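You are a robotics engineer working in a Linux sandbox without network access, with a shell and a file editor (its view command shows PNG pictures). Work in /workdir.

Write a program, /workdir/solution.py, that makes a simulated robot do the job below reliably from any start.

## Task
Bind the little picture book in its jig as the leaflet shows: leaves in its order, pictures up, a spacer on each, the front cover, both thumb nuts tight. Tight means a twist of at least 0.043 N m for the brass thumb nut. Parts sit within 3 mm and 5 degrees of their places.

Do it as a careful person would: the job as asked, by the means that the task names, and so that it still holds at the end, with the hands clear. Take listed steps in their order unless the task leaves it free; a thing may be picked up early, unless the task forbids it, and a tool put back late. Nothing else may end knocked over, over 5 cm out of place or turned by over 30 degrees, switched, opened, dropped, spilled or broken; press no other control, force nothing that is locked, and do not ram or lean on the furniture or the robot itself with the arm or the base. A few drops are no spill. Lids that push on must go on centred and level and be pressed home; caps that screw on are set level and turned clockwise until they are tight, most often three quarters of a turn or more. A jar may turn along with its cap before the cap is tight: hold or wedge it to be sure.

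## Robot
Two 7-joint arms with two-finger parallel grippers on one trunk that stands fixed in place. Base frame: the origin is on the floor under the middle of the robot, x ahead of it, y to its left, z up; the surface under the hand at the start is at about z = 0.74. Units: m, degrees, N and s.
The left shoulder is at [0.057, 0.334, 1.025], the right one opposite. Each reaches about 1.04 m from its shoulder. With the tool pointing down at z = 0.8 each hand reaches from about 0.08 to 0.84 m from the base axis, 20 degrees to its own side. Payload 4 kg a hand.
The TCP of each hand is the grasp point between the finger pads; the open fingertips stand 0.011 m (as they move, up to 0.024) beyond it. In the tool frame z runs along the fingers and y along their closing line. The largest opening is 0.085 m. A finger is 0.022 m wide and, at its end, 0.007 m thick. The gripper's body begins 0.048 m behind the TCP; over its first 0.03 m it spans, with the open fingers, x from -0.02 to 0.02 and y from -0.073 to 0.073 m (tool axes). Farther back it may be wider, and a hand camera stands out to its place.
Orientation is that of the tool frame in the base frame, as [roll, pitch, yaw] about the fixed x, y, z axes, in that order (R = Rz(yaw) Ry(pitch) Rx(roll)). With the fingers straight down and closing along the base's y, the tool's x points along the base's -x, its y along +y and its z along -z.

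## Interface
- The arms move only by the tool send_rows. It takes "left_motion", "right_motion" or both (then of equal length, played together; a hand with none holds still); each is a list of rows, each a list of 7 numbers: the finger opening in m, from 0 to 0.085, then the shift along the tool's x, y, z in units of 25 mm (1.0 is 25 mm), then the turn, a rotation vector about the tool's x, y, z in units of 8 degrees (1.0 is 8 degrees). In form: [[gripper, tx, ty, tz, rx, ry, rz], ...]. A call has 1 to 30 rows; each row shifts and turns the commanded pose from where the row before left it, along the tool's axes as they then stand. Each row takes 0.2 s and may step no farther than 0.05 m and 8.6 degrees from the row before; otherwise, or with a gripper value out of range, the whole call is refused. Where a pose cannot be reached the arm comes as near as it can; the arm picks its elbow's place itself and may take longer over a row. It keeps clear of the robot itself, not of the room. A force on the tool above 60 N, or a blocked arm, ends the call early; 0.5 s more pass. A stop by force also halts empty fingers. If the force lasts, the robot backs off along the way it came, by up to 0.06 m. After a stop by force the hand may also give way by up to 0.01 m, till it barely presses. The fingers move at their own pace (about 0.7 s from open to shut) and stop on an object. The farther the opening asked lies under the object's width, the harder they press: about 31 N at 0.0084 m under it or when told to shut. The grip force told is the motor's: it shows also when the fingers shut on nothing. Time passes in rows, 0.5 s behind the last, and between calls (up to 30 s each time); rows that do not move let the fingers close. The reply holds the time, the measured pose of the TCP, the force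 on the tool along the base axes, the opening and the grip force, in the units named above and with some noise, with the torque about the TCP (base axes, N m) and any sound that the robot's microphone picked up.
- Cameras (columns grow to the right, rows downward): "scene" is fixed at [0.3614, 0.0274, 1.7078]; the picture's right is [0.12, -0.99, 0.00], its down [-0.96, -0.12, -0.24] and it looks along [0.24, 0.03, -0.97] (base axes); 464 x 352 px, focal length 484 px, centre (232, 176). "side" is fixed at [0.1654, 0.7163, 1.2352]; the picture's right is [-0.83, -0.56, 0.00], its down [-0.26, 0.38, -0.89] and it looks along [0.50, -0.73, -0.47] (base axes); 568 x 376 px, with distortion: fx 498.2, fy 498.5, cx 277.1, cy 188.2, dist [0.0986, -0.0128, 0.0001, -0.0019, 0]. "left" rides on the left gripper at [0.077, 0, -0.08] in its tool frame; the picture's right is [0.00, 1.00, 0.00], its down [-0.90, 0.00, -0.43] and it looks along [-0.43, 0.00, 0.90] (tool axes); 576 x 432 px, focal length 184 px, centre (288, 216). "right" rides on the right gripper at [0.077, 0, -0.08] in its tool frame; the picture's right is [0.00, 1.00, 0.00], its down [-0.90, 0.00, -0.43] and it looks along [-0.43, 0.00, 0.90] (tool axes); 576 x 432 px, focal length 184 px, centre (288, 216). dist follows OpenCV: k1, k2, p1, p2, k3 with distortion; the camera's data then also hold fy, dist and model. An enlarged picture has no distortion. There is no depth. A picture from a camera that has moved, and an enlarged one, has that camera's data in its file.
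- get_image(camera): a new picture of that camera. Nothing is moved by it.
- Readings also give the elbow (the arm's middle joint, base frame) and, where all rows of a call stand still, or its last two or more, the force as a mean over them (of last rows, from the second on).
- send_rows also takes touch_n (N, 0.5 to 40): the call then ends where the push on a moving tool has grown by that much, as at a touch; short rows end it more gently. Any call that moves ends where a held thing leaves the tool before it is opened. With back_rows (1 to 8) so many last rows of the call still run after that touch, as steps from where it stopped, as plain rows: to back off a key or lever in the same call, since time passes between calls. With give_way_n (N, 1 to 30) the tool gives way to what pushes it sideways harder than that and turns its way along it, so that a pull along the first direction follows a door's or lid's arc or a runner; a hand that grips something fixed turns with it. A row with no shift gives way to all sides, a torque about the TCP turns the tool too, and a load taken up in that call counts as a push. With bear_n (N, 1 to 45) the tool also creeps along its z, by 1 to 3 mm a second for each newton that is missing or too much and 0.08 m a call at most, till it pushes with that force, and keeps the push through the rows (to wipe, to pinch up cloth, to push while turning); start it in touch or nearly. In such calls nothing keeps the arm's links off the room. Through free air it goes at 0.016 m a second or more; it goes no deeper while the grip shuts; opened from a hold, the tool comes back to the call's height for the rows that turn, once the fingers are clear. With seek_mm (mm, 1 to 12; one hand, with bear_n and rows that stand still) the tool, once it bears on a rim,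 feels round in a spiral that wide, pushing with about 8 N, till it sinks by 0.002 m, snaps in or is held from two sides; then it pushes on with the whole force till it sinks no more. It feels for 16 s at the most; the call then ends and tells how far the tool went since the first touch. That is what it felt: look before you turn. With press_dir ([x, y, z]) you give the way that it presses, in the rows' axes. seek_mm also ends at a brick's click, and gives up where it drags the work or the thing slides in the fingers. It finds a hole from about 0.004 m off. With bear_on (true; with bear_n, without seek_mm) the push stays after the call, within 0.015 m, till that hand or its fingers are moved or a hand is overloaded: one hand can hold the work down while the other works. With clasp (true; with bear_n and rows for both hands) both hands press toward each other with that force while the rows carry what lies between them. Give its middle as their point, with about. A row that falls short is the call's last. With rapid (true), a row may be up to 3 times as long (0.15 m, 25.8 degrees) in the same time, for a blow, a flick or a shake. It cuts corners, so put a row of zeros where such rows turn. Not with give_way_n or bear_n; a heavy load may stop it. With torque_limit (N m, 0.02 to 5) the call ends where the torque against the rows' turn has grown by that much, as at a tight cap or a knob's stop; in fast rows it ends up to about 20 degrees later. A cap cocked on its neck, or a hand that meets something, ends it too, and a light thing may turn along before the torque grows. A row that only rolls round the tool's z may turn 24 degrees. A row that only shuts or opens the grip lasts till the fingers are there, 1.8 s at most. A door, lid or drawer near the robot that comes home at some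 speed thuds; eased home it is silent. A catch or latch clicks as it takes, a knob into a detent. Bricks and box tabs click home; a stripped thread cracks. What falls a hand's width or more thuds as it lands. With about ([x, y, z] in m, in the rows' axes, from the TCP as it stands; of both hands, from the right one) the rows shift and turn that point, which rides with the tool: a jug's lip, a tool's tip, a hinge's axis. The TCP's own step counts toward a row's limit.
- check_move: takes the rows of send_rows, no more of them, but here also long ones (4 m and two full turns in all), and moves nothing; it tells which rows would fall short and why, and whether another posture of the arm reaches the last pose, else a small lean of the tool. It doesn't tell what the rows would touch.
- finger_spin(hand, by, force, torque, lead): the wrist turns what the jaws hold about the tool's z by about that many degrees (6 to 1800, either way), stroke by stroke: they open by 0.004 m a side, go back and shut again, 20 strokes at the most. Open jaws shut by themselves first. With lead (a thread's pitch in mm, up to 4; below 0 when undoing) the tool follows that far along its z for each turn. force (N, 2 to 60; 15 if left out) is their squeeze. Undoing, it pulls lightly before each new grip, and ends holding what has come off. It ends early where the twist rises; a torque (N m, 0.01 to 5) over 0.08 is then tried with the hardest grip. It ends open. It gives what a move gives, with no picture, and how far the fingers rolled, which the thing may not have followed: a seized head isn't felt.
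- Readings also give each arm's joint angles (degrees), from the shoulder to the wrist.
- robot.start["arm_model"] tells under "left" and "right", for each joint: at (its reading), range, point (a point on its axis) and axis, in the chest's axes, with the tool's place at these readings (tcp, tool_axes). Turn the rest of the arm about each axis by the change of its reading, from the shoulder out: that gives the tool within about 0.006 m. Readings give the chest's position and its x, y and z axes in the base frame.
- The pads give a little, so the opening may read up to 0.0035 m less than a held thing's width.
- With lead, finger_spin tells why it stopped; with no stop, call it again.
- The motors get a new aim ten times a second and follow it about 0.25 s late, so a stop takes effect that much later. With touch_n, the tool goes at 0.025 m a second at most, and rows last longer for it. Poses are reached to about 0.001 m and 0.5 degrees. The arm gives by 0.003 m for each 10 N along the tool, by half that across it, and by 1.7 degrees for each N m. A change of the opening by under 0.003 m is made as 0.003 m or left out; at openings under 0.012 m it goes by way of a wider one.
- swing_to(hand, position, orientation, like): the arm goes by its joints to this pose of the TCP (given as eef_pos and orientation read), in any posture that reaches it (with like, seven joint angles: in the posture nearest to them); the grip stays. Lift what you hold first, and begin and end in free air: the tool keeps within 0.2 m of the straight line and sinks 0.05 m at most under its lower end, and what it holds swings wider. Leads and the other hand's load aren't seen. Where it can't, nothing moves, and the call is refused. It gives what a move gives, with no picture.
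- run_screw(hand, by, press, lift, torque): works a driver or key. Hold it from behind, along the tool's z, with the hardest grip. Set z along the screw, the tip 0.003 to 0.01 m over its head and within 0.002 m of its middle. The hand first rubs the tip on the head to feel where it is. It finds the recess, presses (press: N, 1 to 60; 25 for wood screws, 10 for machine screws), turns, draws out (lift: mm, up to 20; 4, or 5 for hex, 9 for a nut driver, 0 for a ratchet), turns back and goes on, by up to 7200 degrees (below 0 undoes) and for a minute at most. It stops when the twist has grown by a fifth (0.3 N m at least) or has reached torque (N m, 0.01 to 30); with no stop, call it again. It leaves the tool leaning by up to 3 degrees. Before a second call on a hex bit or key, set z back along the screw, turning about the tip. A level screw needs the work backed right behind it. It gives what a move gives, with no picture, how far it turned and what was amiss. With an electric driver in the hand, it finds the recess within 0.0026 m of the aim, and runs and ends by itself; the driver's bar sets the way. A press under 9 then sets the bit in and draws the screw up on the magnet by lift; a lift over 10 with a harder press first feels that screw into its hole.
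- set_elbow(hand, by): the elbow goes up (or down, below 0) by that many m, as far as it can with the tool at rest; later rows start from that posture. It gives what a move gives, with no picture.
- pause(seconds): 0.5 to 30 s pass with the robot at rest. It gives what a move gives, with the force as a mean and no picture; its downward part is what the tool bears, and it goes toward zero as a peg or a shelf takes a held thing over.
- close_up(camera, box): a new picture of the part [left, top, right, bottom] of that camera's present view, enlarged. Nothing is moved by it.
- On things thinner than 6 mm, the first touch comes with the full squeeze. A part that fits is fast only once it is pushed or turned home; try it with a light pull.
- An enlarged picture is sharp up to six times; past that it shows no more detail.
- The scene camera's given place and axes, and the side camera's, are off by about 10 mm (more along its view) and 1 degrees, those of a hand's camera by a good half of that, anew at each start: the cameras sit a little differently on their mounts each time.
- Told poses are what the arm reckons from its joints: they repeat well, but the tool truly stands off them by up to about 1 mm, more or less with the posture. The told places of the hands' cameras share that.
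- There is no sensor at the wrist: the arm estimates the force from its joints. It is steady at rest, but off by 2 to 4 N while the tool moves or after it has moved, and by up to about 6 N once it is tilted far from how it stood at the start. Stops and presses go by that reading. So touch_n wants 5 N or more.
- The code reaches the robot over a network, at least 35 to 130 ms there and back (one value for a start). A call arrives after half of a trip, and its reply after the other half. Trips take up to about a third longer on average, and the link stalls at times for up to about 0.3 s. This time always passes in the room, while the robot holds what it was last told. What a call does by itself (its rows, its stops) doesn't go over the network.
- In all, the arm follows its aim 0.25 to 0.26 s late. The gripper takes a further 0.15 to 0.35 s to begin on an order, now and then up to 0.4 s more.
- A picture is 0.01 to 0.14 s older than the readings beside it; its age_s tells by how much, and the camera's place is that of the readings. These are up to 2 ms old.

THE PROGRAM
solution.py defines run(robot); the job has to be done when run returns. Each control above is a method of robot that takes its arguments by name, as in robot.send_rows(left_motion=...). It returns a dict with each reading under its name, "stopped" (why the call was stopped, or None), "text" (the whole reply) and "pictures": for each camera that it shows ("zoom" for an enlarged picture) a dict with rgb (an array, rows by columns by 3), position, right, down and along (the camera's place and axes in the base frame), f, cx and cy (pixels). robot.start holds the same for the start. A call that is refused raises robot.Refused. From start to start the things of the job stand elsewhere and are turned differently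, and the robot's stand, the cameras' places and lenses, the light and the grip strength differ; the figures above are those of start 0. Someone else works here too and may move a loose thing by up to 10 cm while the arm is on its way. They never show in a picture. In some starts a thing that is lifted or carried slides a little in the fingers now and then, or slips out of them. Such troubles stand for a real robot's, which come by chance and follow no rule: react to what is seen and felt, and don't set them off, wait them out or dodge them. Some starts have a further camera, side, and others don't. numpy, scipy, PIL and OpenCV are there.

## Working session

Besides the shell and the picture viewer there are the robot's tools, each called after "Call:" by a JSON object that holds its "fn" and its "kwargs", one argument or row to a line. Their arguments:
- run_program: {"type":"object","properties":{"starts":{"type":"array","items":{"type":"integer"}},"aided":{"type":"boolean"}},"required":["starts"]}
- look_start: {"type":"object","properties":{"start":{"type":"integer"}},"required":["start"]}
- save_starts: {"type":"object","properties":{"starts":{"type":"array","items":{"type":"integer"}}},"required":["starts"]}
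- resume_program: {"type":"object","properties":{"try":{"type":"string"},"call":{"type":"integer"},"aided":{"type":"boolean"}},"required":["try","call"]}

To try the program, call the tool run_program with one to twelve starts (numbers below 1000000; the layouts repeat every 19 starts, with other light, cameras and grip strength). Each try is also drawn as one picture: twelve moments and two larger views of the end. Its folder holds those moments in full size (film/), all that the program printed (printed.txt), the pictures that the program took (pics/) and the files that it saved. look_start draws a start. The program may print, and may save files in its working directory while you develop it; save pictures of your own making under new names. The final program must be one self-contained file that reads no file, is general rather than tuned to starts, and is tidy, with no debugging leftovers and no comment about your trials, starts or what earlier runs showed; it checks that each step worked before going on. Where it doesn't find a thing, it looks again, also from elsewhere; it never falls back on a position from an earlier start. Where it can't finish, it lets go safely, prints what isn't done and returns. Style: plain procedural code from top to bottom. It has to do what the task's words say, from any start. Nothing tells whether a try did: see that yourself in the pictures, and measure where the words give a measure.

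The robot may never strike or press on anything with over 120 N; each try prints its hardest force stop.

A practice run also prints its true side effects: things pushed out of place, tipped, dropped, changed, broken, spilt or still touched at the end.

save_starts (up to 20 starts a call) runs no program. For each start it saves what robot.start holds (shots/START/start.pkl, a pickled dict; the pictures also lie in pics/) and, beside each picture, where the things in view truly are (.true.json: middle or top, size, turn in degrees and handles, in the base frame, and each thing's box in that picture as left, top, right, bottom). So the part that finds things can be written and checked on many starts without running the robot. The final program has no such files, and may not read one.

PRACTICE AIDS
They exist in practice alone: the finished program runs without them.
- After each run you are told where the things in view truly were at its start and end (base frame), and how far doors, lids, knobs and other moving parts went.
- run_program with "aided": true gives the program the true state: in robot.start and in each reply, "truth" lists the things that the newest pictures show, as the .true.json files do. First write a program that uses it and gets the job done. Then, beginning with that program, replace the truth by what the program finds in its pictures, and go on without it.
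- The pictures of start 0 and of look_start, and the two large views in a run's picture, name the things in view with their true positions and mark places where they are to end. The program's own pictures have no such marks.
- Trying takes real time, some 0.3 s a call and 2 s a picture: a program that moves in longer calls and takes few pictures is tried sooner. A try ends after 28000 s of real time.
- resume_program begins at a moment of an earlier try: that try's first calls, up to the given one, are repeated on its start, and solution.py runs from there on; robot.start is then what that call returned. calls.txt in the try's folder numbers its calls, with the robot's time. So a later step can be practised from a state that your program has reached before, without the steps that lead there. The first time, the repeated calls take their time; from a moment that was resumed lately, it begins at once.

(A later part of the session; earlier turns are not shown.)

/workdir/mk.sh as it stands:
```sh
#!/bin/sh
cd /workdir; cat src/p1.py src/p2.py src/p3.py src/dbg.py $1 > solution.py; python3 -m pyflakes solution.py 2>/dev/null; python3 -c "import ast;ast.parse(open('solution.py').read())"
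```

```bash
cd /workdir/runs/043_start113 && grep " TR \|TQ\|SPUN\|SPIN\|NUT gap\|PRINT\|NUTZ\|RESEAT" log.txt | cut -c1-170 | awk '/TQ.*0.009/{printf "%s ", $0; getline; $1="";$2="";$3="";$4="";$5=""; print; next} {print}'
```

```text
 354.0 #24 NUTZ (629.2 91.6 791.1|-0.4 -0.1 28.0)
 359.8 #32 NUTZ (630.5 87.7 788.6|0.2 0.1 28.0)
 363.6 #34 TR 96 4.80 [([0.629, 0.088, 0.795], 3.0, 0), ([0.609, 0.041, 0.775], -90.0, 0)]
 371.6 #41 NUT gap 3.73
 381.4 #46 NUT gap 4.30
 453.6 #80 NUT gap 2.62
 527.0 #114 NUT gap 1.72
 600.3 #149 NUT gap 0.26
 630.1 #164 TR 96 0.32 [([0.627, 0.089, 0.79], 148.0, 0), ([0.608, 0.042, 0.775], -89.0, 0)]
 640.4 #170 TR 48.0 0.10 [([0.627, 0.089, 0.79], 102.0, 0), ([0.608, 0.042, 0.775], -89.0, 0)]
 648.8 #176 TR 48.0 -0.00 [([0.628, 0.089, 0.79], 97.0, 0), ([0.609, 0.041, 0.775], -89.0, 0)]
 657.4 #182 TR 48.0 -0.11 [([0.628, 0.089, 0.79], 97.0, 0), ([0.609, 0.041, 0.775], -89.0, 0)]
 665.1 #187 NUT gap -0.88
 670.3 #192 TR 48.0 -0.22 [([0.628, 0.089, 0.79], 97.0, 0), ([0.609, 0.041, 0.775], -89.0, 0)]
 678.9 #198 TR 48.0 -0.32 [([0.628, 0.089, 0.79], 97.0, 0), ([0.609, 0.041, 0.775], -89.0, 0)]
 687.1 #204 TR 48.0 -0.43 [([0.628, 0.088, 0.79], 97.0, 0), ([0.609, 0.041, 0.775], -89.0, 0)]
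 695.2 #209 NUT gap -0.61
 705.8 #215 NUT gap -0.76
 710.7 #218 TQ 1 0.024 [0.27, 0.19, -0.08] (626.5 89.2 810.7|179.8 0.2 -4.9)
 711.9 #219 TQ 1 0.024 [0.15, -0.02, -0.05] (626.7 89.2 810.4|179.9 0.2 -8.1)
 713.0 #220 TQ 1 0.024 [0.02, 0.06, 0.0] (627.1 89.2 810.1|179.9 0.2 -11.1)
 714.2 #221 TQ 1 0.024 [-0.05, -0.2, -0.06] (627.2 89.2 810.2|179.9 0.1 -14.2)
 715.3 #222 TQ 1 0.024 [-0.01, -0.27, -0.16] (627.1 89.1 810.1|179.9 0.2 -17.1)
 716.5 #223 TQ 1 0.024 [-0.05, -0.31, -0.1] (627.0 89.2 810.2|179.9 0.2 -20.1)
 717.6 #224 TQ 1 0.024 [-0.04, -0.13, 0.03] (627.2 89.3 810.5|180.0 0.1 -23.2)
 718.8 #225 TQ 1 0.024 [0.03, 0.08, -0.1] (627.3 89.4 810.5|180.0 0.1 -25.9)
 721.5 #227 TQ 1 0.009 [0.18, -0.04, 0.07] (627.4 89.4 810.4|180.0 0.1 -28.9)      [([0.628, 0.089, 0.79], 97.0, 0), ([0.609, 0.042, 0.775], -89.0, 0)]
 722.7 #229 TQ 1 0.009 [0.33, 0.03, 0.03] (627.2 89.5 810.4|-179.9 0.1 -32.1)      [([0.628, 0.089, 0.79], 97.0, 0), ([0.608, 0.042, 0.775], -89.0, 0)]
 723.9 #231 TQ 1 0.009 [0.12, 0.06, -0.05] (627.4 89.5 810.4|-179.9 0.1 -35.0)      [([0.628, 0.089, 0.79], 97.0, 0), ([0.609, 0.042, 0.775], -89.0, 0)]
 725.1 #233 TQ 1 0.009 [0.17, -0.09, 0.03] (626.7 90.2 810.3|-179.9 0.0 -38.0)      [([0.627, 0.089, 0.79], 98.0, 0), ([0.608, 0.042, 0.775], -89.0, 0)]
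 726.3 #235 TQ 1 0.009 [-0.07, -0.07, -0.12] (627.6 89.3 810.1|179.8 -0.1 -41.1)      [([0.628, 0.088, 0.79], 97.0, 0), ([0.608, 0.041, 0.775], -89.0, 0)]
 727.5 #237 TQ 1 0.009 [-0.03, -0.3, 0.01] (627.3 89.6 810.1|179.8 -0.1 -44.1)      [([0.627, 0.088, 0.79], 97.0, 0), ([0.608, 0.041, 0.775], -89.0, 0)]
 728.7 #239 TQ 1 0.009 [0.12, -0.43, 0.01] (627.6 89.7 810.1|179.9 -0.1 -47.0)      [([0.628, 0.088, 0.79], 97.0, 0), ([0.609, 0.041, 0.775], -89.0, 0)]
 729.9 #241 TQ 1 0.009 [0.15, -0.42, 0.14] (627.7 89.7 810.1|179.9 -0.1 -49.7)      [([0.628, 0.088, 0.79], 97.0, 0), ([0.609, 0.041, 0.775], -89.0, 0)]
 732.5 #244 TQ -1 0.024 [0.09, -0.32, 0.01] (626.6 89.8 810.0|179.9 0.0 -46.9)
 733.6 #245 TQ -1 0.024 [0.08, -0.31, -0.02] (626.7 89.7 810.2|179.9 0.0 -44.2)
 734.8 #246 TQ -1 0.024 [0.14, -0.54, -0.02] (626.6 89.7 810.2|179.8 0.0 -41.2)
 736.0 #247 TQ -1 0.024 [0.16, -0.08, -0.08] (626.7 89.5 810.5|179.8 0.0 -38.3)
 737.1 #248 TQ -1 0.024 [-0.28, -0.14, 0.02] (626.7 89.7 810.4|179.8 0.0 -35.1)
 738.2 #249 TQ -1 0.024 [-0.02, -0.16, 0.14] (626.5 89.7 810.3|179.8 0.0 -32.2)
 739.4 #250 TQ -1 0.024 [0.1, -0.11, -0.02] (627.3 89.6 810.5|179.8 0.0 -29.0)
 740.5 #251 TQ -1 0.024 [0.14, -0.21, 0.04] (627.2 89.8 810.2|179.8 0.0 -26.2)
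 743.5 #253 TQ -1 0.009 [0.05, -0.24, 0.02] (627.1 89.7 810.3|179.7 0.0 -23.2)      [([0.628, 0.089, 0.79], 98.0, 0), ([0.609, 0.041, 0.775], -88.0, 0)]
 744.6 #255 TQ -1 0.009 [0.02, -0.16, -0.02] (627.1 89.6 810.3|179.7 0.0 -20.2)      [([0.628, 0.089, 0.79], 98.0, 0), ([0.609, 0.041, 0.775], -88.0, 0)]
 745.9 #257 TQ -1 0.009 [-0.07, -0.17, -0.07] (626.7 89.1 810.2|-179.9 0.0 -17.1)      [([0.627, 0.089, 0.79], 98.0, 0), ([0.609, 0.041, 0.775], -88.0, 0)]
 747.1 #259 TQ -1 0.009 [0.05, -0.22, -0.02] (626.8 89.2 810.2|180.0 0.0 -14.1)      [([0.627, 0.089, 0.79], 98.0, 0), ([0.609, 0.041, 0.775], -88.0, 0)]
 748.5 #261 TQ -1 0.009 [-0.02, -0.35, -0.12] (626.7 89.2 810.2|179.9 0.0 -10.9)      [([0.627, 0.089, 0.79], 98.0, 0), ([0.609, 0.041, 0.775], -88.0, 0)]
 749.7 #263 TQ -1 0.009 [-0.01, -0.21, -0.12] (626.2 89.0 810.2|179.9 0.0 -8.2)      [([0.627, 0.089, 0.79], 100.0, 0), ([0.609, 0.041, 0.775], -88.0, 0)]
 750.9 #265 TQ -1 0.009 [0.2, -0.11, -0.22] (626.3 89.4 810.2|179.9 0.1 -5.3)      [([0.627, 0.089, 0.79], 103.0, 0), ([0.609, 0.042, 0.775], -88.0, 0)]
 752.0 #267 TQ -1 0.009 [0.25, -0.17, -0.1] (626.8 89.4 810.2|179.9 0.1 -2.3)      [([0.627, 0.089, 0.79], 105.0, 0), ([0.609, 0.042, 0.775], -88.0, 0)]
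 764.9 #270 SPIN 2.0 2 the twist at the wrist rose to the torque asked for
 766.8 #272 SPUN 2.0
 766.8 #273 TR spun -0.54 [([0.628, 0.089, 0.79], 100.0, 0), ([0.609, 0.041, 0.775], -88.0, 0)]
 787.3 #297 NUTZ (589.4 92.6 791.0|-0.1 -0.1 43.1)
 793.5 #305 NUTZ (588.4 88.0 788.8|0.2 0.1 43.1)
 797.2 #307 TR 96 4.80 [([0.588, 0.088, 0.795], 17.0, 0), ([0.628, 0.088, 0.79], 99.0, 0), ([0.609, 0.041, 0.775], -89.0, 0)]
 805.6 #314 NUT gap 4.10
 815.5 #319 NUT gap 4.30
 877.2 #322 SPIN 720.0 6 None
 886.6 #328 NUT gap 3.04
 948.1 #331 SPIN 720.0 6 None
 956.2 #337 NUT gap 1.21
1014.4 #340 SPIN 611.0 6 the twist at the wrist rose to the torque asked for
1022.8 #346 NUT gap -0.42
1037.5 #349 SPIN 2.0 2 the twist at the wrist rose to the torque asked for
1040.9 #353 TR upright 4.59 [([0.588, 0.088, 0.79], 117.0, 0), ([0.628, 0.089, 0.79], 100.0, 0), ([0.609, 0.042, 0.775], -88.0, 0)]
1047.3 #358 NUT gap -0.32
1051.7 #361 TQ 1 0.024 [0.18, 0.14, -0.07] (588.4 88.2 810.8|179.9 0.1 -4.7)
1052.8 #362 TQ 1 0.024 [0.06, 0.2, -0.08] (588.4 88.1 811.6|179.9 0.1 -8.0)
1054.0 #363 TQ 1 0.024 [0.18, 0.25, -0.04] (588.4 88.0 811.7|179.9 0.1 -11.0)
1055.1 #364 TQ 1 0.024 [0.07, 0.07, -0.04] (588.3 87.8 811.8|179.9 0.1 -13.9)
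1056.3 #365 TQ 1 0.024 [0.31, -0.15, -0.03] (587.6 88.0 811.4|179.9 0.0 -16.7)
1057.4 #366 TQ 1 0.024 [0.2, -0.44, -0.14] (587.8 88.0 811.0|179.9 0.0 -19.9)
1058.6 #367 TQ 1 0.024 [0.16, -0.09, -0.04] (587.9 87.8 810.8|180.0 -0.1 -23.1)
1059.7 #368 TQ 1 0.024 [0.09, -0.11, 0.03] (588.0 87.7 811.6|180.0 -0.1 -25.8)
1062.2 #370 TQ 1 0.009 [0.08, -0.18, 0.12] (588.4 87.7 811.6|180.0 -0.1 -28.9)      [([0.588, 0.088, 0.79], 115.0, 0), ([0.628, 0.089, 0.79], 99.0, 0), ([0.609, 0.041, 0.775], -89.0, 0)]
1063.4 #372 TQ 1 0.009 [0.16, -0.08, 0.08] (588.4 87.7 811.6|-179.9 -0.1 -31.8)      [([0.588, 0.088, 0.79], 112.0, 0), ([0.628, 0.089, 0.79], 99.0, 0), ([0.609, 0.041, 0.775], -89.0, 0)]
1064.6 #374 TQ 1 0.009 [-0.1, -0.1, 0.11] (588.0 88.0 811.6|-179.9 -0.2 -34.5)      [([0.588, 0.088, 0.79], 112.0, 0), ([0.628, 0.089, 0.79], 99.0, 0), ([0.608, 0.042, 0.775], -89.0, 0)]
1065.8 #376 TQ 1 0.009 [0.11, -0.09, 0.04] (588.1 88.2 811.6|-179.9 -0.2 -37.6)      [([0.588, 0.088, 0.79], 112.0, 0), ([0.628, 0.089, 0.79], 99.0, 0), ([0.609, 0.041, 0.775], -89.0, 0)]
1067.0 #378 TQ 1 0.009 [0.03, 0.03, 0.04] (588.2 88.1 811.6|-179.9 -0.2 -40.8)      [([0.588, 0.088, 0.79], 112.0, 0), ([0.628, 0.089, 0.79], 99.0, 0), ([0.609, 0.041, 0.775], -89.0, 0)]
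1068.2 #380 TQ 1 0.009 [0.06, -0.06, 0.02] (588.3 88.1 811.6|-179.8 -0.2 -43.9)      [([0.588, 0.088, 0.79], 112.0, 0), ([0.628, 0.089, 0.79], 99.0, 0), ([0.609, 0.041, 0.775], -89.0, 0)]
1069.4 #382 TQ 1 0.009 [0.13, 0.22, -0.04] (588.3 88.1 811.6|-179.8 -0.2 -46.6)      [([0.588, 0.088, 0.79], 112.0, 0), ([0.628, 0.089, 0.79], 99.0, 0), ([0.609, 0.041, 0.775], -89.0, 0)]
1070.6 #384 TQ 1 0.009 [0.07, 0.0, -0.05] (588.3 88.0 811.6|-179.8 -0.2 -49.6)      [([0.588, 0.088, 0.79], 112.0, 0), ([0.628, 0.089, 0.79], 99.0, 0), ([0.609, 0.041, 0.775], -89.0, 0)]
1073.2 #387 TQ -1 0.024 [0.15, -0.05, -0.03] (588.6 88.3 811.4|-179.8 -0.2 -47.1)
1074.3 #388 TQ -1 0.024 [0.12, 0.06, -0.09] (588.2 87.7 811.4|-179.8 -0.2 -43.9)
1075.5 #389 TQ -1 0.024 [-0.02, 0.0, -0.07] (588.3 88.1 811.4|-179.8 -0.2 -41.2)
1076.6 #390 TQ -1 0.024 [-0.07, -0.02, -0.16] (588.2 87.7 811.4|-179.9 -0.2 -38.0)
1077.8 #391 TQ -1 0.024 [0.18, 0.07, -0.07] (588.1 87.6 811.3|-179.9 -0.2 -34.8)
1078.9 #392 TQ -1 0.024 [0.05, -0.03, 0.0] (588.1 87.6 811.4|-179.9 -0.2 -32.1)
1080.1 #393 TQ -1 0.024 [0.05, -0.13, 0.01] (588.1 87.6 811.4|180.0 -0.2 -29.0)
1081.2 #394 TQ -1 0.024 [0.17, -0.26, -0.1] (588.2 87.8 811.3|180.0 -0.2 -26.1)
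1083.8 #396 TQ -1 0.009 [0.09, 0.01, -0.1] (588.1 87.8 811.5|180.0 -0.2 -23.2)      [([0.588, 0.088, 0.79], 116.0, 0), ([0.628, 0.089, 0.79], 100.0, 0), ([0.609, 0.042, 0.775], -88.0, 0)]
1085.0 #398 TQ -1 0.009 [0.15, -0.21, -0.22] (588.0 87.7 811.5|180.0 -0.2 -20.2)      [([0.588, 0.088, 0.79], 118.0, 0), ([0.627, 0.089, 0.79], 100.0, 0), ([0.609, 0.042, 0.775], -88.0, 0)]
1086.2 #400 TQ -1 0.009 [0.18, 0.05, -0.22] (587.8 87.6 811.5|-180.0 -0.2 -17.2)      [([0.587, 0.088, 0.79], 121.0, 0), ([0.627, 0.089, 0.79], 100.0, 0), ([0.609, 0.041, 0.775], -88.0, 0)]
1087.4 #402 TQ -1 0.009 [0.14, -0.13, -0.25] (587.7 87.6 811.5|180.0 -0.2 -14.2)      [([0.587, 0.088, 0.79], 124.0, 0), ([0.627, 0.089, 0.79], 100.0, 0), ([0.609, 0.041, 0.775], -88.0, 0)]
1088.6 #404 TQ -1 0.009 [0.01, -0.16, -0.26] (587.7 87.6 811.5|180.0 -0.2 -11.0)      [([0.587, 0.088, 0.79], 128.0, 0), ([0.627, 0.089, 0.79], 100.0, 0), ([0.609, 0.041, 0.775], -88.0, 0)]
1089.8 #406 TQ -1 0.009 [0.0, -0.16, -0.21] (587.7 87.6 811.5|180.0 -0.2 -8.0)      [([0.587, 0.088, 0.79], 131.0, 0), ([0.627, 0.089, 0.79], 100.0, 0), ([0.609, 0.041, 0.775], -88.0, 0)]
1091.0 #408 TQ -1 0.009 [-0.03, 0.07, -0.23] (587.5 87.5 811.5|180.0 -0.2 -4.8)      [([0.587, 0.088, 0.79], 134.0, 0), ([0.627, 0.089, 0.79], 100.0, 0), ([0.609, 0.041, 0.775], -88.0, 0)]
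1092.2 #410 TQ -1 0.009 [-0.02, -0.15, -0.16] (587.7 87.9 811.5|180.0 -0.1 -2.0)      [([0.587, 0.088, 0.79], 137.0, 0), ([0.627, 0.089, 0.79], 100.0, 0), ([0.609, 0.042, 0.775], -88.0, 0)]
1106.1 #413 SPIN 11.0 2 the twist at the wrist rose to the torque asked for
1108.2 #415 SPUN 11.0
1108.2 #416 TR spun 4.59 [([0.588, 0.088, 0.79], 116.0, 0), ([0.628, 0.089, 0.79], 99.0, 0), ([0.609, 0.041, 0.775], -89.0, 0)]
```

```bash
cd /workdir && ./mk.sh && cp solution.py solution_dbg_044.py && sed -n '/^def turn_on/,/^def tighten_nut/p' solution.py
```

```text
def turn_on(hand, heading, lean, nut, degrees):
    """Take a fresh grip on a nut and turn it, bearing down so that the book stays in the jig."""
    stroke(hand, nut, heading_of(hand, S.aim[hand]) - heading)
    move(hand, nut @ nut_grip(heading, lean))
    set_jaw(hand, 0.009)
    stroke(hand, nut, degrees, 1.5)
    if opening(hand) / MM > 2 * NUT_R - 1.5:
        S.thread_left -= PITCH * (heading - heading_of(hand, tool(hand))) / 360
    S.jaw[hand] = 0.024
    follow(hand, [S.aim[hand]] * 3 + [shift(z=0.0015) @ S.aim[hand]])


def stroke_tight(hand, heading, lean, nut):
    """Run a nut down with a leaning hand.

    Its wrist cannot tell the nut's twist from the post's, so it turns on past the end of the thread,
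    in short strokes. There the pads slip on the knurl, which takes more twist than the job asks.
    """
    nut, gap = nut_gap(hand, nut, heading)
    if gap > max(0.0, S.thread_left) + SEATED:
        S.thread_left = min(gap + 1, THREAD)
    for _ in range(8):
        at_first = S.thread_left
        for _ in range(6):
            if S.thread_left > -OVERRUN:
                lower = min(gap, 1 + at_first - S.thread_left) * MM
                degrees = STROKE if S.thread_left > PITCH / 3 else STROKE / 2
                turn_on(hand, heading + STROKE / 2, lean, shift(z=-lower) @ nut, degrees)
        nut, gap = nut_gap(hand, nut, heading)
        if gap > max(0.0, S.thread_left) + SEATED:
            raise Setback("the thumb nut stands too high")
        if S.thread_left <= -OVERRUN:
            return
    raise Setback("the thumb nut does not get tight")


def tighten_nut(y):
```

Call:
{"fn": "run_program", "kwargs": {
  "starts": [115,129,143,148,130,131,132,133,134,135,136,137]
}}

```text
start 115: the program ran to its end; ended at 889 s after 487 calls; force stops 0; side effects: none; picture: runs/044_start115/film.png
truly, at the start (base frame, m): blue picture leaf middle [0.585, 0.235, 0.756], turned 8.0 degrees; card spacer middle [0.448, 0.195, 0.755], turned -83.0 degrees; pink picture leaf middle [0.596, -0.129, 0.756], turned 7.0 degrees; card spacer middle [0.454, 0.151, 0.755], turned -83.0 degrees; green picture leaf middle [0.564, 0.394, 0.756], turned 8.0 degrees; card spacer middle [0.459, 0.108, 0.755], turned -83.0 degrees; yellow picture leaf middle [0.575, 0.314, 0.756], turned 8.0 degrees; card spacer middle [0.464, 0.064, 0.755], turned -83.0 degrees; front cover middle [0.586, -0.05, 0.756], turned 7.0 degrees; brass thumb nut middle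 [0.443, 0.013, 0.746], turned -157.0 degrees; brass thumb nut middle [0.442, -0.117, 0.746], turned 93.0 degrees; long leaf rest middle [0.575, 0.314, 0.747], turned -82.0 degrees; spacer rest middle [0.456, 0.13, 0.747], turned -83.0 degrees; short leaf rest middle [0.591, -0.09, 0.747], turned -83.0 degrees; blue pen barrel middle [0.468, -0.323, 0.794], turned -90.0 degrees; back cover middle [0.61, 0.09, 0.775], turned -90.0 degrees
truly, at the end (base frame, m): blue picture leaf middle [0.609, 0.09, 0.764], turned -89.0 degrees; card spacer middle [0.609, 0.137, 0.765], turned -89.0 degrees; pink picture leaf middle [0.61, 0.089, 0.769], turned -89.0 degrees; card spacer middle [0.609, 0.136, 0.769], turned -89.0 degrees; green picture leaf middle [0.61, 0.089, 0.773], turned -89.0 degrees; card spacer middle [0.609, 0.136, 0.778], turned -89.0 degrees; yellow picture leaf middle [0.61, 0.089, 0.777], turned -89.0 degrees; card spacer middle [0.609, 0.136, 0.774], turned -89.0 degrees; front cover middle [0.61, 0.089, 0.782], turned -89.0 degrees; brass thumb nut middle [0.629, 0.137, 0.79], turned -110.0 degrees; brass thumb nut middle [0.589, 0.136, 0.79], turned 137.0 degrees; red pen refill middle [0.468, -0.369, 0.806], turned -90.0 degrees; blue pen barrel middle [0.468, -0.323, 0.794], turned -90.0 degrees; black pen refill middle [0.51, -0.369, 0.806], turned -90.0 degrees; red pen barrel middle [0.51, -0.323, 0.794], turned -90.0 degrees; green pen refill middle [0.552, -0.369, 0.806], turned -90.0 degrees
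#486 The book is bound and both thumb nuts are tight.

start 129: the program ran to its end; ended at 1310 s after 844 calls; force stops 0; side effects: none; picture: runs/044_start129/film.png
truly, at the start (base frame, m): blue picture leaf middle [0.678, 0.086, 0.756], turned -11.0 degrees; card spacer middle [0.651, -0.002, 0.755], turned -88.0 degrees; pink picture leaf middle [0.754, -0.283, 0.756], turned 10.0 degrees; card spacer middle [0.653, -0.046, 0.755], turned -88.0 degrees; green picture leaf middle [0.71, 0.243, 0.756], turned -11.0 degrees; card spacer middle [0.654, -0.09, 0.755], turned -88.0 degrees; yellow picture leaf middle [0.694, 0.164, 0.756], turned -11.0 degrees; card spacer middle [0.656, -0.134, 0.755], turned -88.0 degrees; front cover middle [0.74, -0.204, 0.756], turned 10.0 degrees; brass thumb nut middle [0.592, -0.13, 0.746], turned -169.0 degrees; brass thumb nut middle [0.638, -0.241, 0.746], turned 115.0 degrees; blue pen barrel middle [0.618, -0.473, 0.794], turned -90.0 degrees; red pen barrel middle [0.66, -0.473, 0.794], turned -90.0 degrees; red pen refill middle [0.618, -0.519, 0.806], turned -90.0 degrees; purple pen barrel middle [0.702, -0.473, 0.794], turned -90.0 degrees; black pen refill middle [0.66, -0.519, 0.806], turned -90.0 degrees
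truly, at the end (base frame, m): blue picture leaf middle [0.757, -0.061, 0.764], turned -91.0 degrees; card spacer middle [0.757, -0.015, 0.778], turned -89.0 degrees; pink picture leaf middle [0.757, -0.061, 0.769], turned -90.0 degrees; card spacer middle [0.757, -0.014, 0.769], turned -90.0 degrees; green picture leaf middle [0.756, -0.061, 0.773], turned -91.0 degrees; card spacer middle [0.757, -0.014, 0.765], turned -90.0 degrees; yellow picture leaf middle [0.756, -0.061, 0.777], turned -91.0 degrees; card spacer middle [0.757, -0.014, 0.774], turned -91.0 degrees; front cover middle [0.758, -0.062, 0.782], turned -89.0 degrees; brass thumb nut middle [0.738, -0.014, 0.79], turned -136.0 degrees; brass thumb nut middle [0.778, -0.014, 0.79], turned -115.0 degrees; blue pen barrel middle [0.618, -0.473, 0.794], turned -90.0 degrees; blue tape gun middle [0.579, 0.439, 0.769], turned 10.0 degrees; red pen refill middle [0.618, -0.519, 0.806], turned -90.0 degrees; red pen barrel middle [0.66, -0.473, 0.794], turned -90.0 degrees; brown carton right bottom flap middle [0.46, 0.655, 0.744], turned to -0.0 degrees (shut 90.0, open 0.0)
truly, parts that move: brown carton right bottom flap turns from 90 (shut) to 0 (open) degrees: -0 at the start, -0 to -0 on the way, -0 at the end
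#361 Setback: the fingers missed the thumb nut
#843 The book is bound and both thumb nuts are tight.

start 143: the program ran to its end; ended at 1113 s after 646 calls; force stops 0; side effects: none; picture: runs/044_start143/film.png
truly, at the start (base frame, m): blue picture leaf middle [0.7, 0.075, 0.756], turned 5.0 degrees; card spacer middle [0.583, 0.058, 0.755], turned -93.0 degrees; pink picture leaf middle [0.702, -0.286, 0.756], turned -2.0 degrees; card spacer middle [0.58, 0.014, 0.755], turned -93.0 degrees; green picture leaf middle [0.686, 0.235, 0.756], turned 5.0 degrees; card spacer middle [0.578, -0.03, 0.755], turned -93.0 degrees; yellow picture leaf middle [0.693, 0.155, 0.756], turned 5.0 degrees; card spacer middle [0.575, -0.074, 0.755], turned -93.0 degrees; front cover middle [0.705, -0.206, 0.756], turned -2.0 degrees; brass thumb nut middle [0.556, -0.116, 0.746], turned -55.0 degrees; brass thumb nut middle [0.572, -0.169, 0.746], turned 90.0 degrees; short leaf rest middle [0.704, -0.246, 0.747], turned -92.0 degrees; spacer rest middle [0.579, -0.008, 0.747], turned -93.0 degrees; blue pen barrel middle [0.568, -0.473, 0.794], turned -90.0 degrees; red pen barrel middle [0.61, -0.473, 0.794], turned -90.0 degrees; back cover middle [0.71, -0.06, 0.775], turned -90.0 degrees
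truly, at the end (base frame, m): blue picture leaf middle [0.712, -0.061, 0.764], turned -89.0 degrees; card spacer middle [0.711, -0.013, 0.778], turned -88.0 degrees; pink picture leaf middle [0.711, -0.061, 0.769], turned -89.0 degrees; card spacer middle [0.711, -0.014, 0.765], turned -89.0 degrees; green picture leaf middle [0.711, -0.061, 0.773], turned -89.0 degrees; card spacer middle [0.711, -0.014, 0.769], turned -89.0 degrees; yellow picture leaf middle [0.712, -0.06, 0.777], turned -89.0 degrees; card spacer middle [0.711, -0.014, 0.774], turned -89.0 degrees; front cover middle [0.712, -0.06, 0.782], turned -88.0 degrees; brass thumb nut middle [0.691, -0.013, 0.79], turned -2.0 degrees; brass thumb nut middle [0.731, -0.013, 0.79], turned 121.0 degrees; blue pen barrel middle [0.568, -0.473, 0.794], turned -90.0 degrees; blue tape gun middle [0.529, 0.439, 0.769], turned 10.0 degrees; red pen refill middle [0.568, -0.519, 0.806], turned -90.0 degrees; red pen barrel middle [0.61, -0.473, 0.794], turned -90.0 degrees; black pen refill middle [0.61, -0.519, 0.806], turned -90.0 degrees
#645 The book is bound and both thumb nuts are tight.

start 148: the program ran to its end; ended at 1198 s after 751 calls; force stops 0; side effects: none; picture: runs/044_start148/film.png
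truly, at the start (base frame, m): blue picture leaf middle [0.678, 0.086, 0.756], turned -11.0 degrees; card spacer middle [0.651, -0.002, 0.755], turned -88.0 degrees; pink picture leaf middle [0.754, -0.283, 0.756], turned 10.0 degrees; card spacer middle [0.653, -0.046, 0.755], turned -88.0 degrees; green picture leaf middle [0.71, 0.243, 0.756], turned -11.0 degrees; card spacer middle [0.654, -0.09, 0.755], turned -88.0 degrees; yellow picture leaf middle [0.694, 0.164, 0.756], turned -11.0 degrees; card spacer middle [0.656, -0.134, 0.755], turned -88.0 degrees; front cover middle [0.74, -0.204, 0.756], turned 10.0 degrees; brass thumb nut middle [0.592, -0.13, 0.746], turned -169.0 degrees; brass thumb nut middle [0.638, -0.241, 0.746], turned 115.0 degrees; long leaf rest middle [0.694, 0.164, 0.747], turned -101.0 degrees; blue tape gun middle [0.579, 0.439, 0.769], turned 10.0 degrees; blue pen barrel middle [0.618, -0.473, 0.794], turned -90.0 degrees; spacer rest middle [0.653, -0.068, 0.747], turned -88.0 degrees; red pen barrel middle [0.66, -0.473, 0.794], turned -90.0 degrees
truly, at the end (base frame, m): blue picture leaf middle [0.76, -0.06, 0.764], turned -90.0 degrees; card spacer middle [0.759, -0.013, 0.765], turned -90.0 degrees; pink picture leaf middle [0.76, -0.06, 0.769], turned -89.0 degrees; card spacer middle [0.759, -0.014, 0.774], turned -90.0 degrees; green picture leaf middle [0.759, -0.06, 0.773], turned -90.0 degrees; card spacer middle [0.759, -0.013, 0.769], turned -89.0 degrees; yellow picture leaf middle [0.758, -0.06, 0.777], turned -90.0 degrees; card spacer middle [0.759, -0.013, 0.778], turned -90.0 degrees; front cover middle [0.758, -0.06, 0.782], turned -90.0 degrees; brass thumb nut middle [0.739, -0.013, 0.79], turned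 -137.0 degrees; brass thumb nut middle [0.779, -0.013, 0.79], turned -179.0 degrees; blue pen barrel middle [0.618, -0.473, 0.794], turned -90.0 degrees; blue tape gun middle [0.579, 0.439, 0.769], turned 10.0 degrees; red pen refill middle [0.618, -0.519, 0.806], turned -90.0 degrees; red pen barrel middle [0.66, -0.473, 0.794], turned -90.0 degrees; brown carton right bottom flap middle [0.46, 0.655, 0.744], turned to -0.0 degrees (shut 90.0, open 0.0)
truly, parts that move: brown carton right bottom flap turns from 90 (shut) to 0 (open) degrees: -0 at the start, -0 to -0 on the way, -0 at the end
#750 The book is bound and both thumb nuts are tight.

start 130: the program ran to its end; ended at 953 s after 517 calls; force stops 0; side effects: none; picture: runs/044_start130/film.png
truly, at the start (base frame, m): blue picture leaf middle [0.548, 0.125, 0.756], turned 1.0 degrees; card spacer middle [0.455, 0.055, 0.755], turned -73.0 degrees; pink picture leaf middle [0.599, -0.25, 0.756], turned -7.0 degrees; card spacer middle [0.467, 0.013, 0.755], turned -73.0 degrees; green picture leaf middle [0.546, 0.285, 0.756], turned 1.0 degrees; card spacer middle [0.48, -0.029, 0.755], turned -73.0 degrees; yellow picture leaf middle [0.547, 0.205, 0.756], turned 1.0 degrees; card spacer middle [0.493, -0.072, 0.755], turned -73.0 degrees; front cover middle [0.608, -0.17, 0.756], turned -7.0 degrees; brass thumb nut middle [0.522, -0.173, 0.746], turned 75.0 degrees; brass thumb nut middle [0.473, -0.234, 0.746], turned 110.0 degrees; long leaf rest middle [0.547, 0.205, 0.747], turned -89.0 degrees; back cover middle [0.61, -0.01, 0.775], turned -90.0 degrees; spacer rest middle [0.474, -0.008, 0.747], turned -73.0 degrees; binding jig middle [0.61, -0.01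, 0.751], turned -90.0 degrees; binding leaflet middle [0.783, 0.01, 0.873], turned -90.0 degrees
truly, at the end (base frame, m): blue picture leaf middle [0.61, -0.009, 0.764], turned -92.0 degrees; card spacer middle [0.611, 0.037, 0.778], turned -92.0 degrees; pink picture leaf middle [0.609, -0.009, 0.769], turned -92.0 degrees; card spacer middle [0.611, 0.038, 0.769], turned -92.0 degrees; green picture leaf middle [0.609, -0.009, 0.773], turned -92.0 degrees; card spacer middle [0.611, 0.038, 0.765], turned -92.0 degrees; yellow picture leaf middle [0.609, -0.01, 0.777], turned -92.0 degrees; card spacer middle [0.611, 0.037, 0.774], turned -92.0 degrees; front cover middle [0.61, -0.01, 0.782], turned -92.0 degrees; brass thumb nut middle [0.591, 0.038, 0.79], turned 129.0 degrees; brass thumb nut middle [0.631, 0.037, 0.79], turned 168.0 degrees; blue pen barrel middle [0.468, -0.423, 0.794], turned -90.0 degrees; red pen refill middle [0.468, -0.469, 0.806], turned -90.0 degrees; red pen barrel middle [0.51, -0.423, 0.794], turned -90.0 degrees; black pen refill middle [0.51, -0.469, 0.806], turned -90.0 degrees; blue tape gun middle [0.429, 0.489, 0.769], turned 10.0 degrees
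#516 The book is bound and both thumb nuts are tight.

start 131: the program ran to its end; ended at 1012 s after 500 calls; force stops 0; side effects: none; picture: runs/044_start131/film.png
truly, at the start (base frame, m): blue picture leaf middle [0.56, 0.132, 0.756], turned -13.0 degrees; card spacer middle [0.515, 0.054, 0.755], turned -104.0 degrees; pink picture leaf middle [0.597, -0.224, 0.756], turned -5.0 degrees; card spacer middle [0.505, 0.012, 0.755], turned -104.0 degrees; green picture leaf middle [0.597, 0.287, 0.756], turned -13.0 degrees; card spacer middle [0.494, -0.031, 0.755], turned -104.0 degrees; yellow picture leaf middle [0.578, 0.209, 0.756], turned -13.0 degrees; card spacer middle [0.483, -0.074, 0.755], turned -104.0 degrees; front cover middle [0.604, -0.145, 0.756], turned -5.0 degrees; brass thumb nut middle [0.492, -0.168, 0.746], turned -136.0 degrees; brass thumb nut middle [0.441, -0.186, 0.746], turned -136.0 degrees; red pen barrel middle [0.51, -0.423, 0.794], turned -90.0 degrees; blue pen barrel middle [0.468, -0.423, 0.794], turned -90.0 degrees; short leaf rest middle [0.6, -0.184, 0.747], turned -95.0 degrees; purple pen barrel middle [0.552, -0.423, 0.794], turned -90.0 degrees; black pen barrel middle [0.594, -0.423, 0.794], turned -90.0 degrees
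truly, at the end (base frame, m): blue picture leaf middle [0.61, -0.009, 0.764], turned -92.0 degrees; card spacer middle [0.611, 0.038, 0.778], turned -92.0 degrees; pink picture leaf middle [0.61, -0.01, 0.769], turned -91.0 degrees; card spacer middle [0.611, 0.038, 0.765], turned -92.0 degrees; green picture leaf middle [0.61, -0.01, 0.773], turned -91.0 degrees; card spacer middle [0.61, 0.037, 0.769], turned -91.0 degrees; yellow picture leaf middle [0.61, -0.01, 0.777], turned -91.0 degrees; card spacer middle [0.611, 0.037, 0.774], turned -91.0 degrees; front cover middle [0.61, -0.01, 0.782], turned -91.0 degrees; brass thumb nut middle [0.591, 0.038, 0.79], turned -83.0 degrees; brass thumb nut middle [0.631, 0.037, 0.79], turned -83.0 degrees; blue pen barrel middle [0.468, -0.423, 0.794], turned -90.0 degrees; red pen refill middle [0.468, -0.469, 0.806], turned -90.0 degrees; red pen barrel middle [0.51, -0.423, 0.794], turned -90.0 degrees; black pen refill middle [0.51, -0.469, 0.806], turned -90.0 degrees; blue tape gun middle [0.429, 0.489, 0.769], turned 10.0 degrees
#499 The book is bound and both thumb nuts are tight.

start 132: the program ran to its end; ended at 919 s after 503 calls; force stops 0; side effects: none; picture: runs/044_start132/film.png
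truly, at the start (base frame, m): blue picture leaf middle [0.578, 0.176, 0.756], turned 6.0 degrees; card spacer middle [0.465, 0.177, 0.755], turned -96.0 degrees; pink picture leaf middle [0.6, -0.172, 0.756], turned 6.0 degrees; card spacer middle [0.461, 0.134, 0.755], turned -96.0 degrees; green picture leaf middle [0.56, 0.335, 0.756], turned 6.0 degrees; card spacer middle [0.456, 0.09, 0.755], turned -96.0 degrees; yellow picture leaf middle [0.569, 0.255, 0.756], turned 6.0 degrees; card spacer middle [0.452, 0.046, 0.755], turned -96.0 degrees; front cover middle [0.593, -0.092, 0.756], turned 6.0 degrees; brass thumb nut middle [0.449, -0.004, 0.746], turned 71.0 degrees; brass thumb nut middle [0.488, -0.155, 0.746], turned 65.0 degrees; short leaf rest middle [0.596, -0.132, 0.747], turned -84.0 degrees; long leaf rest middle [0.569, 0.255, 0.747], turned -84.0 degrees; back cover middle [0.61, 0.04, 0.775], turned -90.0 degrees; spacer rest middle [0.459, 0.112, 0.747], turned -96.0 degrees; binding jig middle [0.61, 0.04, 0.751], turned -90.0 degrees
truly, at the end (base frame, m): blue picture leaf middle [0.61, 0.041, 0.764], turned -91.0 degrees; card spacer middle [0.61, 0.087, 0.765], turned -91.0 degrees; pink picture leaf middle [0.609, 0.04, 0.769], turned -91.0 degrees; card spacer middle [0.61, 0.088, 0.774], turned -91.0 degrees; green picture leaf middle [0.609, 0.04, 0.773], turned -91.0 degrees; card spacer middle [0.61, 0.087, 0.778], turned -91.0 degrees; yellow picture leaf middle [0.61, 0.041, 0.777], turned -91.0 degrees; card spacer middle [0.611, 0.088, 0.769], turned -91.0 degrees; front cover middle [0.609, 0.04, 0.782], turned -91.0 degrees; brass thumb nut middle [0.591, 0.087, 0.79], turned 109.0 degrees; brass thumb nut middle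 [0.631, 0.087, 0.79], turned 106.0 degrees; red pen refill middle [0.468, -0.419, 0.806], turned -90.0 degrees; blue pen barrel middle [0.468, -0.373, 0.794], turned -90.0 degrees; black pen refill middle [0.51, -0.419, 0.806], turned -90.0 degrees; red pen barrel middle [0.51, -0.373, 0.794], turned -90.0 degrees; green pen refill middle [0.552, -0.419, 0.806], turned -90.0 degrees
#502 The book is bound and both thumb nuts are tight.

start 133: the program ran to its end; ended at 1043 s after 598 calls; force stops 0; side effects: none; picture: runs/044_start133/film.png
truly, at the start (base frame, m): blue picture leaf middle [0.604, 0.179, 0.756], turned 2.0 degrees; card spacer middle [0.52, 0.11, 0.755], turned -76.0 degrees; pink picture leaf middle [0.637, -0.179, 0.756], turned -3.0 degrees; card spacer middle [0.531, 0.067, 0.755], turned -76.0 degrees; green picture leaf middle [0.598, 0.339, 0.756], turned 2.0 degrees; card spacer middle [0.542, 0.025, 0.755], turned -76.0 degrees; yellow picture leaf middle [0.601, 0.259, 0.756], turned 2.0 degrees; card spacer middle [0.553, -0.018, 0.755], turned -76.0 degrees; front cover middle [0.642, -0.099, 0.756], turned -3.0 degrees; brass thumb nut middle [0.553, -0.083, 0.746], turned 14.0 degrees; brass thumb nut middle [0.483, -0.136, 0.746], turned 113.0 degrees; long leaf rest middle [0.601, 0.259, 0.747], turned -88.0 degrees; spacer rest middle [0.537, 0.046, 0.747], turned -76.0 degrees; short leaf rest middle [0.64, -0.139, 0.747], turned -93.0 degrees; back cover middle [0.66, 0.04, 0.775], turned -90.0 degrees; blue pen barrel middle [0.518, -0.373, 0.794], turned -90.0 degrees
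truly, at the end (base frame, m): blue picture leaf middle [0.661, 0.04, 0.764], turned -89.0 degrees; card spacer middle [0.66, 0.086, 0.774], turned -89.0 degrees; pink picture leaf middle [0.66, 0.04, 0.769], turned -90.0 degrees; card spacer middle [0.66, 0.087, 0.778], turned -89.0 degrees; green picture leaf middle [0.661, 0.039, 0.773], turned -89.0 degrees; card spacer middle [0.661, 0.086, 0.769], turned -90.0 degrees; yellow picture leaf middle [0.662, 0.04, 0.777], turned -89.0 degrees; card spacer middle [0.661, 0.086, 0.765], turned -90.0 degrees; front cover middle [0.661, 0.039, 0.782], turned -89.0 degrees; brass thumb nut middle [0.64, 0.087, 0.79], turned 58.0 degrees; brass thumb nut middle [0.68, 0.087, 0.79], turned 115.0 degrees; red pen refill middle [0.518, -0.419, 0.806], turned -90.0 degrees; blue pen barrel middle [0.518, -0.373, 0.794], turned -90.0 degrees; black pen refill middle [0.56, -0.419, 0.806], turned -90.0 degrees; red pen barrel middle [0.56, -0.373, 0.794], turned -90.0 degrees; blue tape gun middle [0.479, 0.539, 0.769], turned 10.0 degrees
#341 Setback: the thumb nut is not where it was
#597 The book is bound and both thumb nuts are tight.

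start 134: the program ran to its end; ended at 1803 s after 1557 calls; force stops 7, the hardest at 66 N; side effects: mini back was pushed out of place; picture: runs/044_start134/film.png
truly, at the start (base frame, m): blue picture leaf middle [0.585, 0.235, 0.756], turned 8.0 degrees; card spacer middle [0.448, 0.195, 0.755], turned -83.0 degrees; pink picture leaf middle [0.596, -0.129, 0.756], turned 7.0 degrees; card spacer middle [0.453, 0.152, 0.755], turned -83.0 degrees; green picture leaf middle [0.564, 0.394, 0.756], turned 8.0 degrees; card spacer middle [0.459, 0.108, 0.755], turned -83.0 degrees; yellow picture leaf middle [0.574, 0.315, 0.756], turned 8.0 degrees; card spacer middle [0.464, 0.064, 0.755], turned -83.0 degrees; front cover middle [0.586, -0.05, 0.756], turned 7.0 degrees; brass thumb nut middle [0.442, 0.013, 0.746], turned -157.0 degrees; brass thumb nut middle [0.442, -0.117, 0.746], turned 93.0 degrees; long leaf rest middle [0.574, 0.315, 0.747], turned -82.0 degrees; short leaf rest middle [0.591, -0.09, 0.747], turned -83.0 degrees; blue pen barrel middle [0.468, -0.323, 0.794], turned -90.0 degrees; red pen barrel middle [0.51, -0.323, 0.794], turned -90.0 degrees; purple pen barrel middle [0.552, -0.323, 0.794], turned -90.0 degrees
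truly, at the end (base frame, m): blue picture leaf middle [0.482, -0.016, 0.746], turned -58.0 degrees; card spacer middle [0.457, 0.024, 0.747], turned -58.0 degrees; pink picture leaf middle [0.483, -0.015, 0.751], turned -56.0 degrees; card spacer middle [0.457, 0.024, 0.751], turned -56.0 degrees; green picture leaf middle [0.483, -0.015, 0.755], turned -56.0 degrees; card spacer middle [0.456, 0.024, 0.76], turned -56.0 degrees; yellow picture leaf middle [0.482, -0.015, 0.759], turned -56.0 degrees; card spacer middle [0.457, 0.024, 0.756], turned -56.0 degrees; front cover middle [0.482, -0.015, 0.764], turned -56.0 degrees; brass thumb nut middle [0.44, 0.013, 0.777], turned -167.0 degrees; brass thumb nut middle [0.473, 0.034, 0.772], turned 174.0 degrees; red pen refill middle [0.468, -0.369, 0.806], turned -90.0 degrees; blue pen barrel middle [0.468, -0.323, 0.794], turned -90.0 degrees; black pen refill middle [0.51, -0.369, 0.806], turned -90.0 degrees; red pen barrel middle [0.51, -0.323, 0.794], turned -90.0 degrees; green pen refill middle [0.552, -0.369, 0.806], turned -90.0 degrees
#304 Setback: the left hand was stopped: stopped in row 4 (left hand): the held thing left the tool; the commanded pose is now the meas
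#361 Setback: the fingers missed the front cover
#554 Setback: the thumb nut has slid in the fingers
#558 Setback: the left hand falls short of its aim
#619 Setback: the left hand was stopped: stopped in row 1 (left hand): the force on the tool passed its limit at 60 N (the readings are
#624 Setback: the left hand falls short of its aim
#685 Setback: the left hand falls short of its aim
#691 Setback: the left hand falls short of its aim
#752 Setback: the left hand falls short of its aim
#758 Setback: the left hand falls short of its aim
#818 Setback: the left hand falls short of its aim
#824 Setback: the left hand falls short of its aim
#885 Setback: the left hand falls short of its aim
#889 Setback: the left hand was stopped: stopped in row 2 (left hand): the force on the tool passed its limit at 60 N (the readings are
#950 Setback: the left hand falls short of its aim
#956 Setback: the left hand falls short of its aim
#1017 Setback: the left hand falls short of its aim
#1023 Setback: the left hand falls short of its aim
#1083 Setback: the left hand falls short of its aim
#1089 Setback: the left hand falls short of its aim
#1149 Setback: the left hand falls short of its aim
#1155 Setback: the left hand falls short of its aim
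#1216 Setback: the left hand falls short of its aim
#1220 Setback: the left hand was stopped: stopped in row 2 (left hand): the force on the tool passed its limit at 60 N (the readings are
#1281 Setback: the left hand falls short of its aim
#1285 Setback: the left hand was stopped: stopped in row 2 (left hand): the force on the tool passed its limit at 60 N (the readings are
#1346 Setback: the left hand falls short of its aim
#1352 Setback: the left hand falls short of its aim
#1413 Setback: the left hand falls short of its aim
#1419 Setback: the left hand falls short of its aim
#1480 Setback: the left hand falls short of its aim
#1484 Setback: the left hand was stopped: stopped in row 2 (left hand): the force on the tool passed its limit at 60 N (the readings are
#1545 Setback: the left hand falls short of its aim
#1551 Setback: the left hand falls short of its aim
#1558 Not finished: the thumb nuts (a thumb nut could not be screwed on).

start 135: the program ran to its end; ended at 1003 s after 518 calls; force stops 0; side effects: none; picture: runs/044_start135/film.png
truly, at the start (base frame, m): blue picture leaf middle [0.648, 0.128, 0.756], turned 18.0 degrees; card spacer middle [0.539, 0.058, 0.755], turned -90.0 degrees; pink picture leaf middle [0.655, -0.213, 0.756], turned 4.0 degrees; card spacer middle [0.539, 0.014, 0.755], turned -90.0 degrees; green picture leaf middle [0.599, 0.28, 0.756], turned 18.0 degrees; card spacer middle [0.539, -0.03, 0.755], turned -90.0 degrees; yellow picture leaf middle [0.623, 0.204, 0.756], turned 18.0 degrees; card spacer middle [0.538, -0.074, 0.755], turned -90.0 degrees; front cover middle [0.65, -0.133, 0.756], turned 4.0 degrees; brass thumb nut middle [0.48, -0.073, 0.746], turned -90.0 degrees; brass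 thumb nut middle [0.649, -0.271, 0.746], turned 79.0 degrees; long leaf rest middle [0.623, 0.204, 0.747], turned -72.0 degrees; spacer rest middle [0.539, -0.008, 0.747], turned -90.0 degrees; back cover middle [0.66, -0.01, 0.775], turned -90.0 degrees; binding jig middle [0.66, -0.01, 0.751], turned -90.0 degrees; blue pen barrel middle [0.518, -0.423, 0.794], turned -90.0 degrees
truly, at the end (base frame, m): blue picture leaf middle [0.66, -0.011, 0.764], turned -90.0 degrees; card spacer middle [0.66, 0.036, 0.778], turned -90.0 degrees; pink picture leaf middle [0.66, -0.011, 0.769], turned -90.0 degrees; card spacer middle [0.66, 0.036, 0.765], turned -90.0 degrees; green picture leaf middle [0.66, -0.011, 0.773], turned -90.0 degrees; card spacer middle [0.66, 0.036, 0.769], turned -90.0 degrees; yellow picture leaf middle [0.66, -0.011, 0.777], turned -90.0 degrees; card spacer middle [0.66, 0.036, 0.774], turned -90.0 degrees; front cover middle [0.66, -0.011, 0.782], turned -90.0 degrees; brass thumb nut middle [0.64, 0.037, 0.79], turned -47.0 degrees; brass thumb nut middle [0.68, 0.036, 0.79], turned 114.0 degrees; blue pen barrel middle [0.518, -0.423, 0.794], turned -90.0 degrees; red pen refill middle [0.518, -0.469, 0.806], turned -90.0 degrees; red pen barrel middle [0.56, -0.423, 0.794], turned -90.0 degrees; blue tape gun middle [0.479, 0.489, 0.769], turned 10.0 degrees; black pen refill middle [0.56, -0.469, 0.806], turned -90.0 degrees
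#517 The book is bound and both thumb nuts are tight.

start 136: the program ran to its end; ended at 956 s after 523 calls; force stops 0; side effects: none; picture: runs/044_start136/film.png
truly, at the start (base frame, m): blue picture leaf middle [0.641, 0.069, 0.756], turned 9.0 degrees; card spacer middle [0.525, -0.011, 0.755], turned -97.0 degrees; pink picture leaf middle [0.711, -0.302, 0.756], turned -34.0 degrees; card spacer middle [0.52, -0.055, 0.755], turned -97.0 degrees; green picture leaf middle [0.615, 0.227, 0.756], turned 9.0 degrees; card spacer middle [0.515, -0.098, 0.755], turned -97.0 degrees; yellow picture leaf middle [0.628, 0.148, 0.756], turned 9.0 degrees; card spacer middle [0.51, -0.142, 0.755], turned -97.0 degrees; front cover middle [0.756, -0.236, 0.756], turned -34.0 degrees; brass thumb nut middle [0.603, -0.26, 0.746], turned 69.0 degrees; brass thumb nut middle [0.539, -0.206, 0.746], turned 82.0 degrees; blue pen barrel middle [0.518, -0.473, 0.794], turned -90.0 degrees; red pen barrel middle [0.56, -0.473, 0.794], turned -90.0 degrees; purple pen barrel middle [0.602, -0.473, 0.794], turned -90.0 degrees; spacer rest middle [0.517, -0.076, 0.747], turned -97.0 degrees; red pen refill middle [0.518, -0.519, 0.806], turned -90.0 degrees
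truly, at the end (base frame, m): blue picture leaf middle [0.661, -0.06, 0.764], turned -89.0 degrees; card spacer middle [0.661, -0.013, 0.765], turned -89.0 degrees; pink picture leaf middle [0.661, -0.06, 0.769], turned -89.0 degrees; card spacer middle [0.66, -0.013, 0.769], turned -89.0 degrees; green picture leaf middle [0.662, -0.06, 0.773], turned -89.0 degrees; card spacer middle [0.66, -0.013, 0.774], turned -89.0 degrees; yellow picture leaf middle [0.662, -0.06, 0.777], turned -89.0 degrees; card spacer middle [0.66, -0.013, 0.778], turned -89.0 degrees; front cover middle [0.662, -0.06, 0.782], turned -89.0 degrees; brass thumb nut middle [0.68, -0.013, 0.79], turned 123.0 degrees; brass thumb nut middle [0.64, -0.013, 0.79], turned 137.0 degrees; blue pen barrel middle [0.518, -0.473, 0.794], turned -90.0 degrees; blue tape gun middle [0.479, 0.439, 0.769], turned 10.0 degrees; red pen refill middle [0.518, -0.519, 0.806], turned -90.0 degrees; red pen barrel middle [0.56, -0.473, 0.794], turned -90.0 degrees; black pen refill middle [0.56, -0.519, 0.806], turned -90.0 degrees
#522 The book is bound and both thumb nuts are tight.

start 137: the program ran to its end; ended at 1020 s after 621 calls; force stops 0; side effects: none; picture: runs/044_start137/film.png
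truly, at the start (base frame, m): blue picture leaf middle [0.605, 0.03, 0.756], turned -5.0 degrees; card spacer middle [0.518, -0.071, 0.755], turned -79.0 degrees; pink picture leaf middle [0.641, -0.379, 0.756], turned -8.0 degrees; card spacer middle [0.527, -0.114, 0.755], turned -79.0 degrees; green picture leaf middle [0.62, 0.189, 0.756], turned -5.0 degrees; card spacer middle [0.535, -0.157, 0.755], turned -79.0 degrees; yellow picture leaf middle [0.613, 0.109, 0.756], turned -5.0 degrees; card spacer middle [0.543, -0.201, 0.755], turned -79.0 degrees; front cover middle [0.653, -0.299, 0.756], turned -8.0 degrees; brass thumb nut middle [0.556, -0.244, 0.746], turned 88.0 degrees; brass thumb nut middle [0.489, -0.267, 0.746], turned 109.0 degrees; short leaf rest middle [0.647, -0.339, 0.747], turned -98.0 degrees; spacer rest middle [0.531, -0.136, 0.747], turned -79.0 degrees; blue pen barrel middle [0.518, -0.523, 0.794], turned -90.0 degrees; back cover middle [0.66, -0.11, 0.775], turned -90.0 degrees; red pen barrel middle [0.56, -0.523, 0.794], turned -90.0 degrees
truly, at the end (base frame, m): blue picture leaf middle [0.662, -0.11, 0.764], turned -89.0 degrees; card spacer middle [0.661, -0.063, 0.765], turned -89.0 degrees; pink picture leaf middle [0.662, -0.11, 0.769], turned -88.0 degrees; card spacer middle [0.661, -0.063, 0.778], turned -88.0 degrees; green picture leaf middle [0.662, -0.11, 0.773], turned -89.0 degrees; card spacer middle [0.66, -0.063, 0.769], turned -88.0 degrees; yellow picture leaf middle [0.662, -0.11, 0.777], turned -88.0 degrees; card spacer middle [0.661, -0.063, 0.774], turned -89.0 degrees; front cover middle [0.662, -0.11, 0.782], turned -89.0 degrees; brass thumb nut middle [0.68, -0.063, 0.79], turned -165.0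 degrees; brass thumb nut middle [0.64, -0.063, 0.79], turned 165.0 degrees; blue tape gun middle [0.479, 0.389, 0.769], turned 10.0 degrees; blue pen barrel middle [0.518, -0.523, 0.794], turned -90.0 degrees; red pen refill middle [0.518, -0.569, 0.806], turned -90.0 degrees; red pen barrel middle [0.56, -0.523, 0.794], turned -90.0 degrees; brown carton right bottom flap middle [0.36, 0.605, 0.744], turned to -0.0 degrees (shut 90.0, open 0.0)
truly, parts that move: brown carton right bottom flap turns from 90 (shut) to 0 (open) degrees: -0 at the start, -0 to -0 on the way, -0 at the end
#265 Setback: the yellow leaf cannot be made out in the fingers
#266 Setback: the right hand was stopped: stopped in row 1 (right hand): the held thing left the tool; the commanded pose is now the me
#387 Setback: the fingers missed the thumb nut
#620 The book is bound and both thumb nuts are tight.
```

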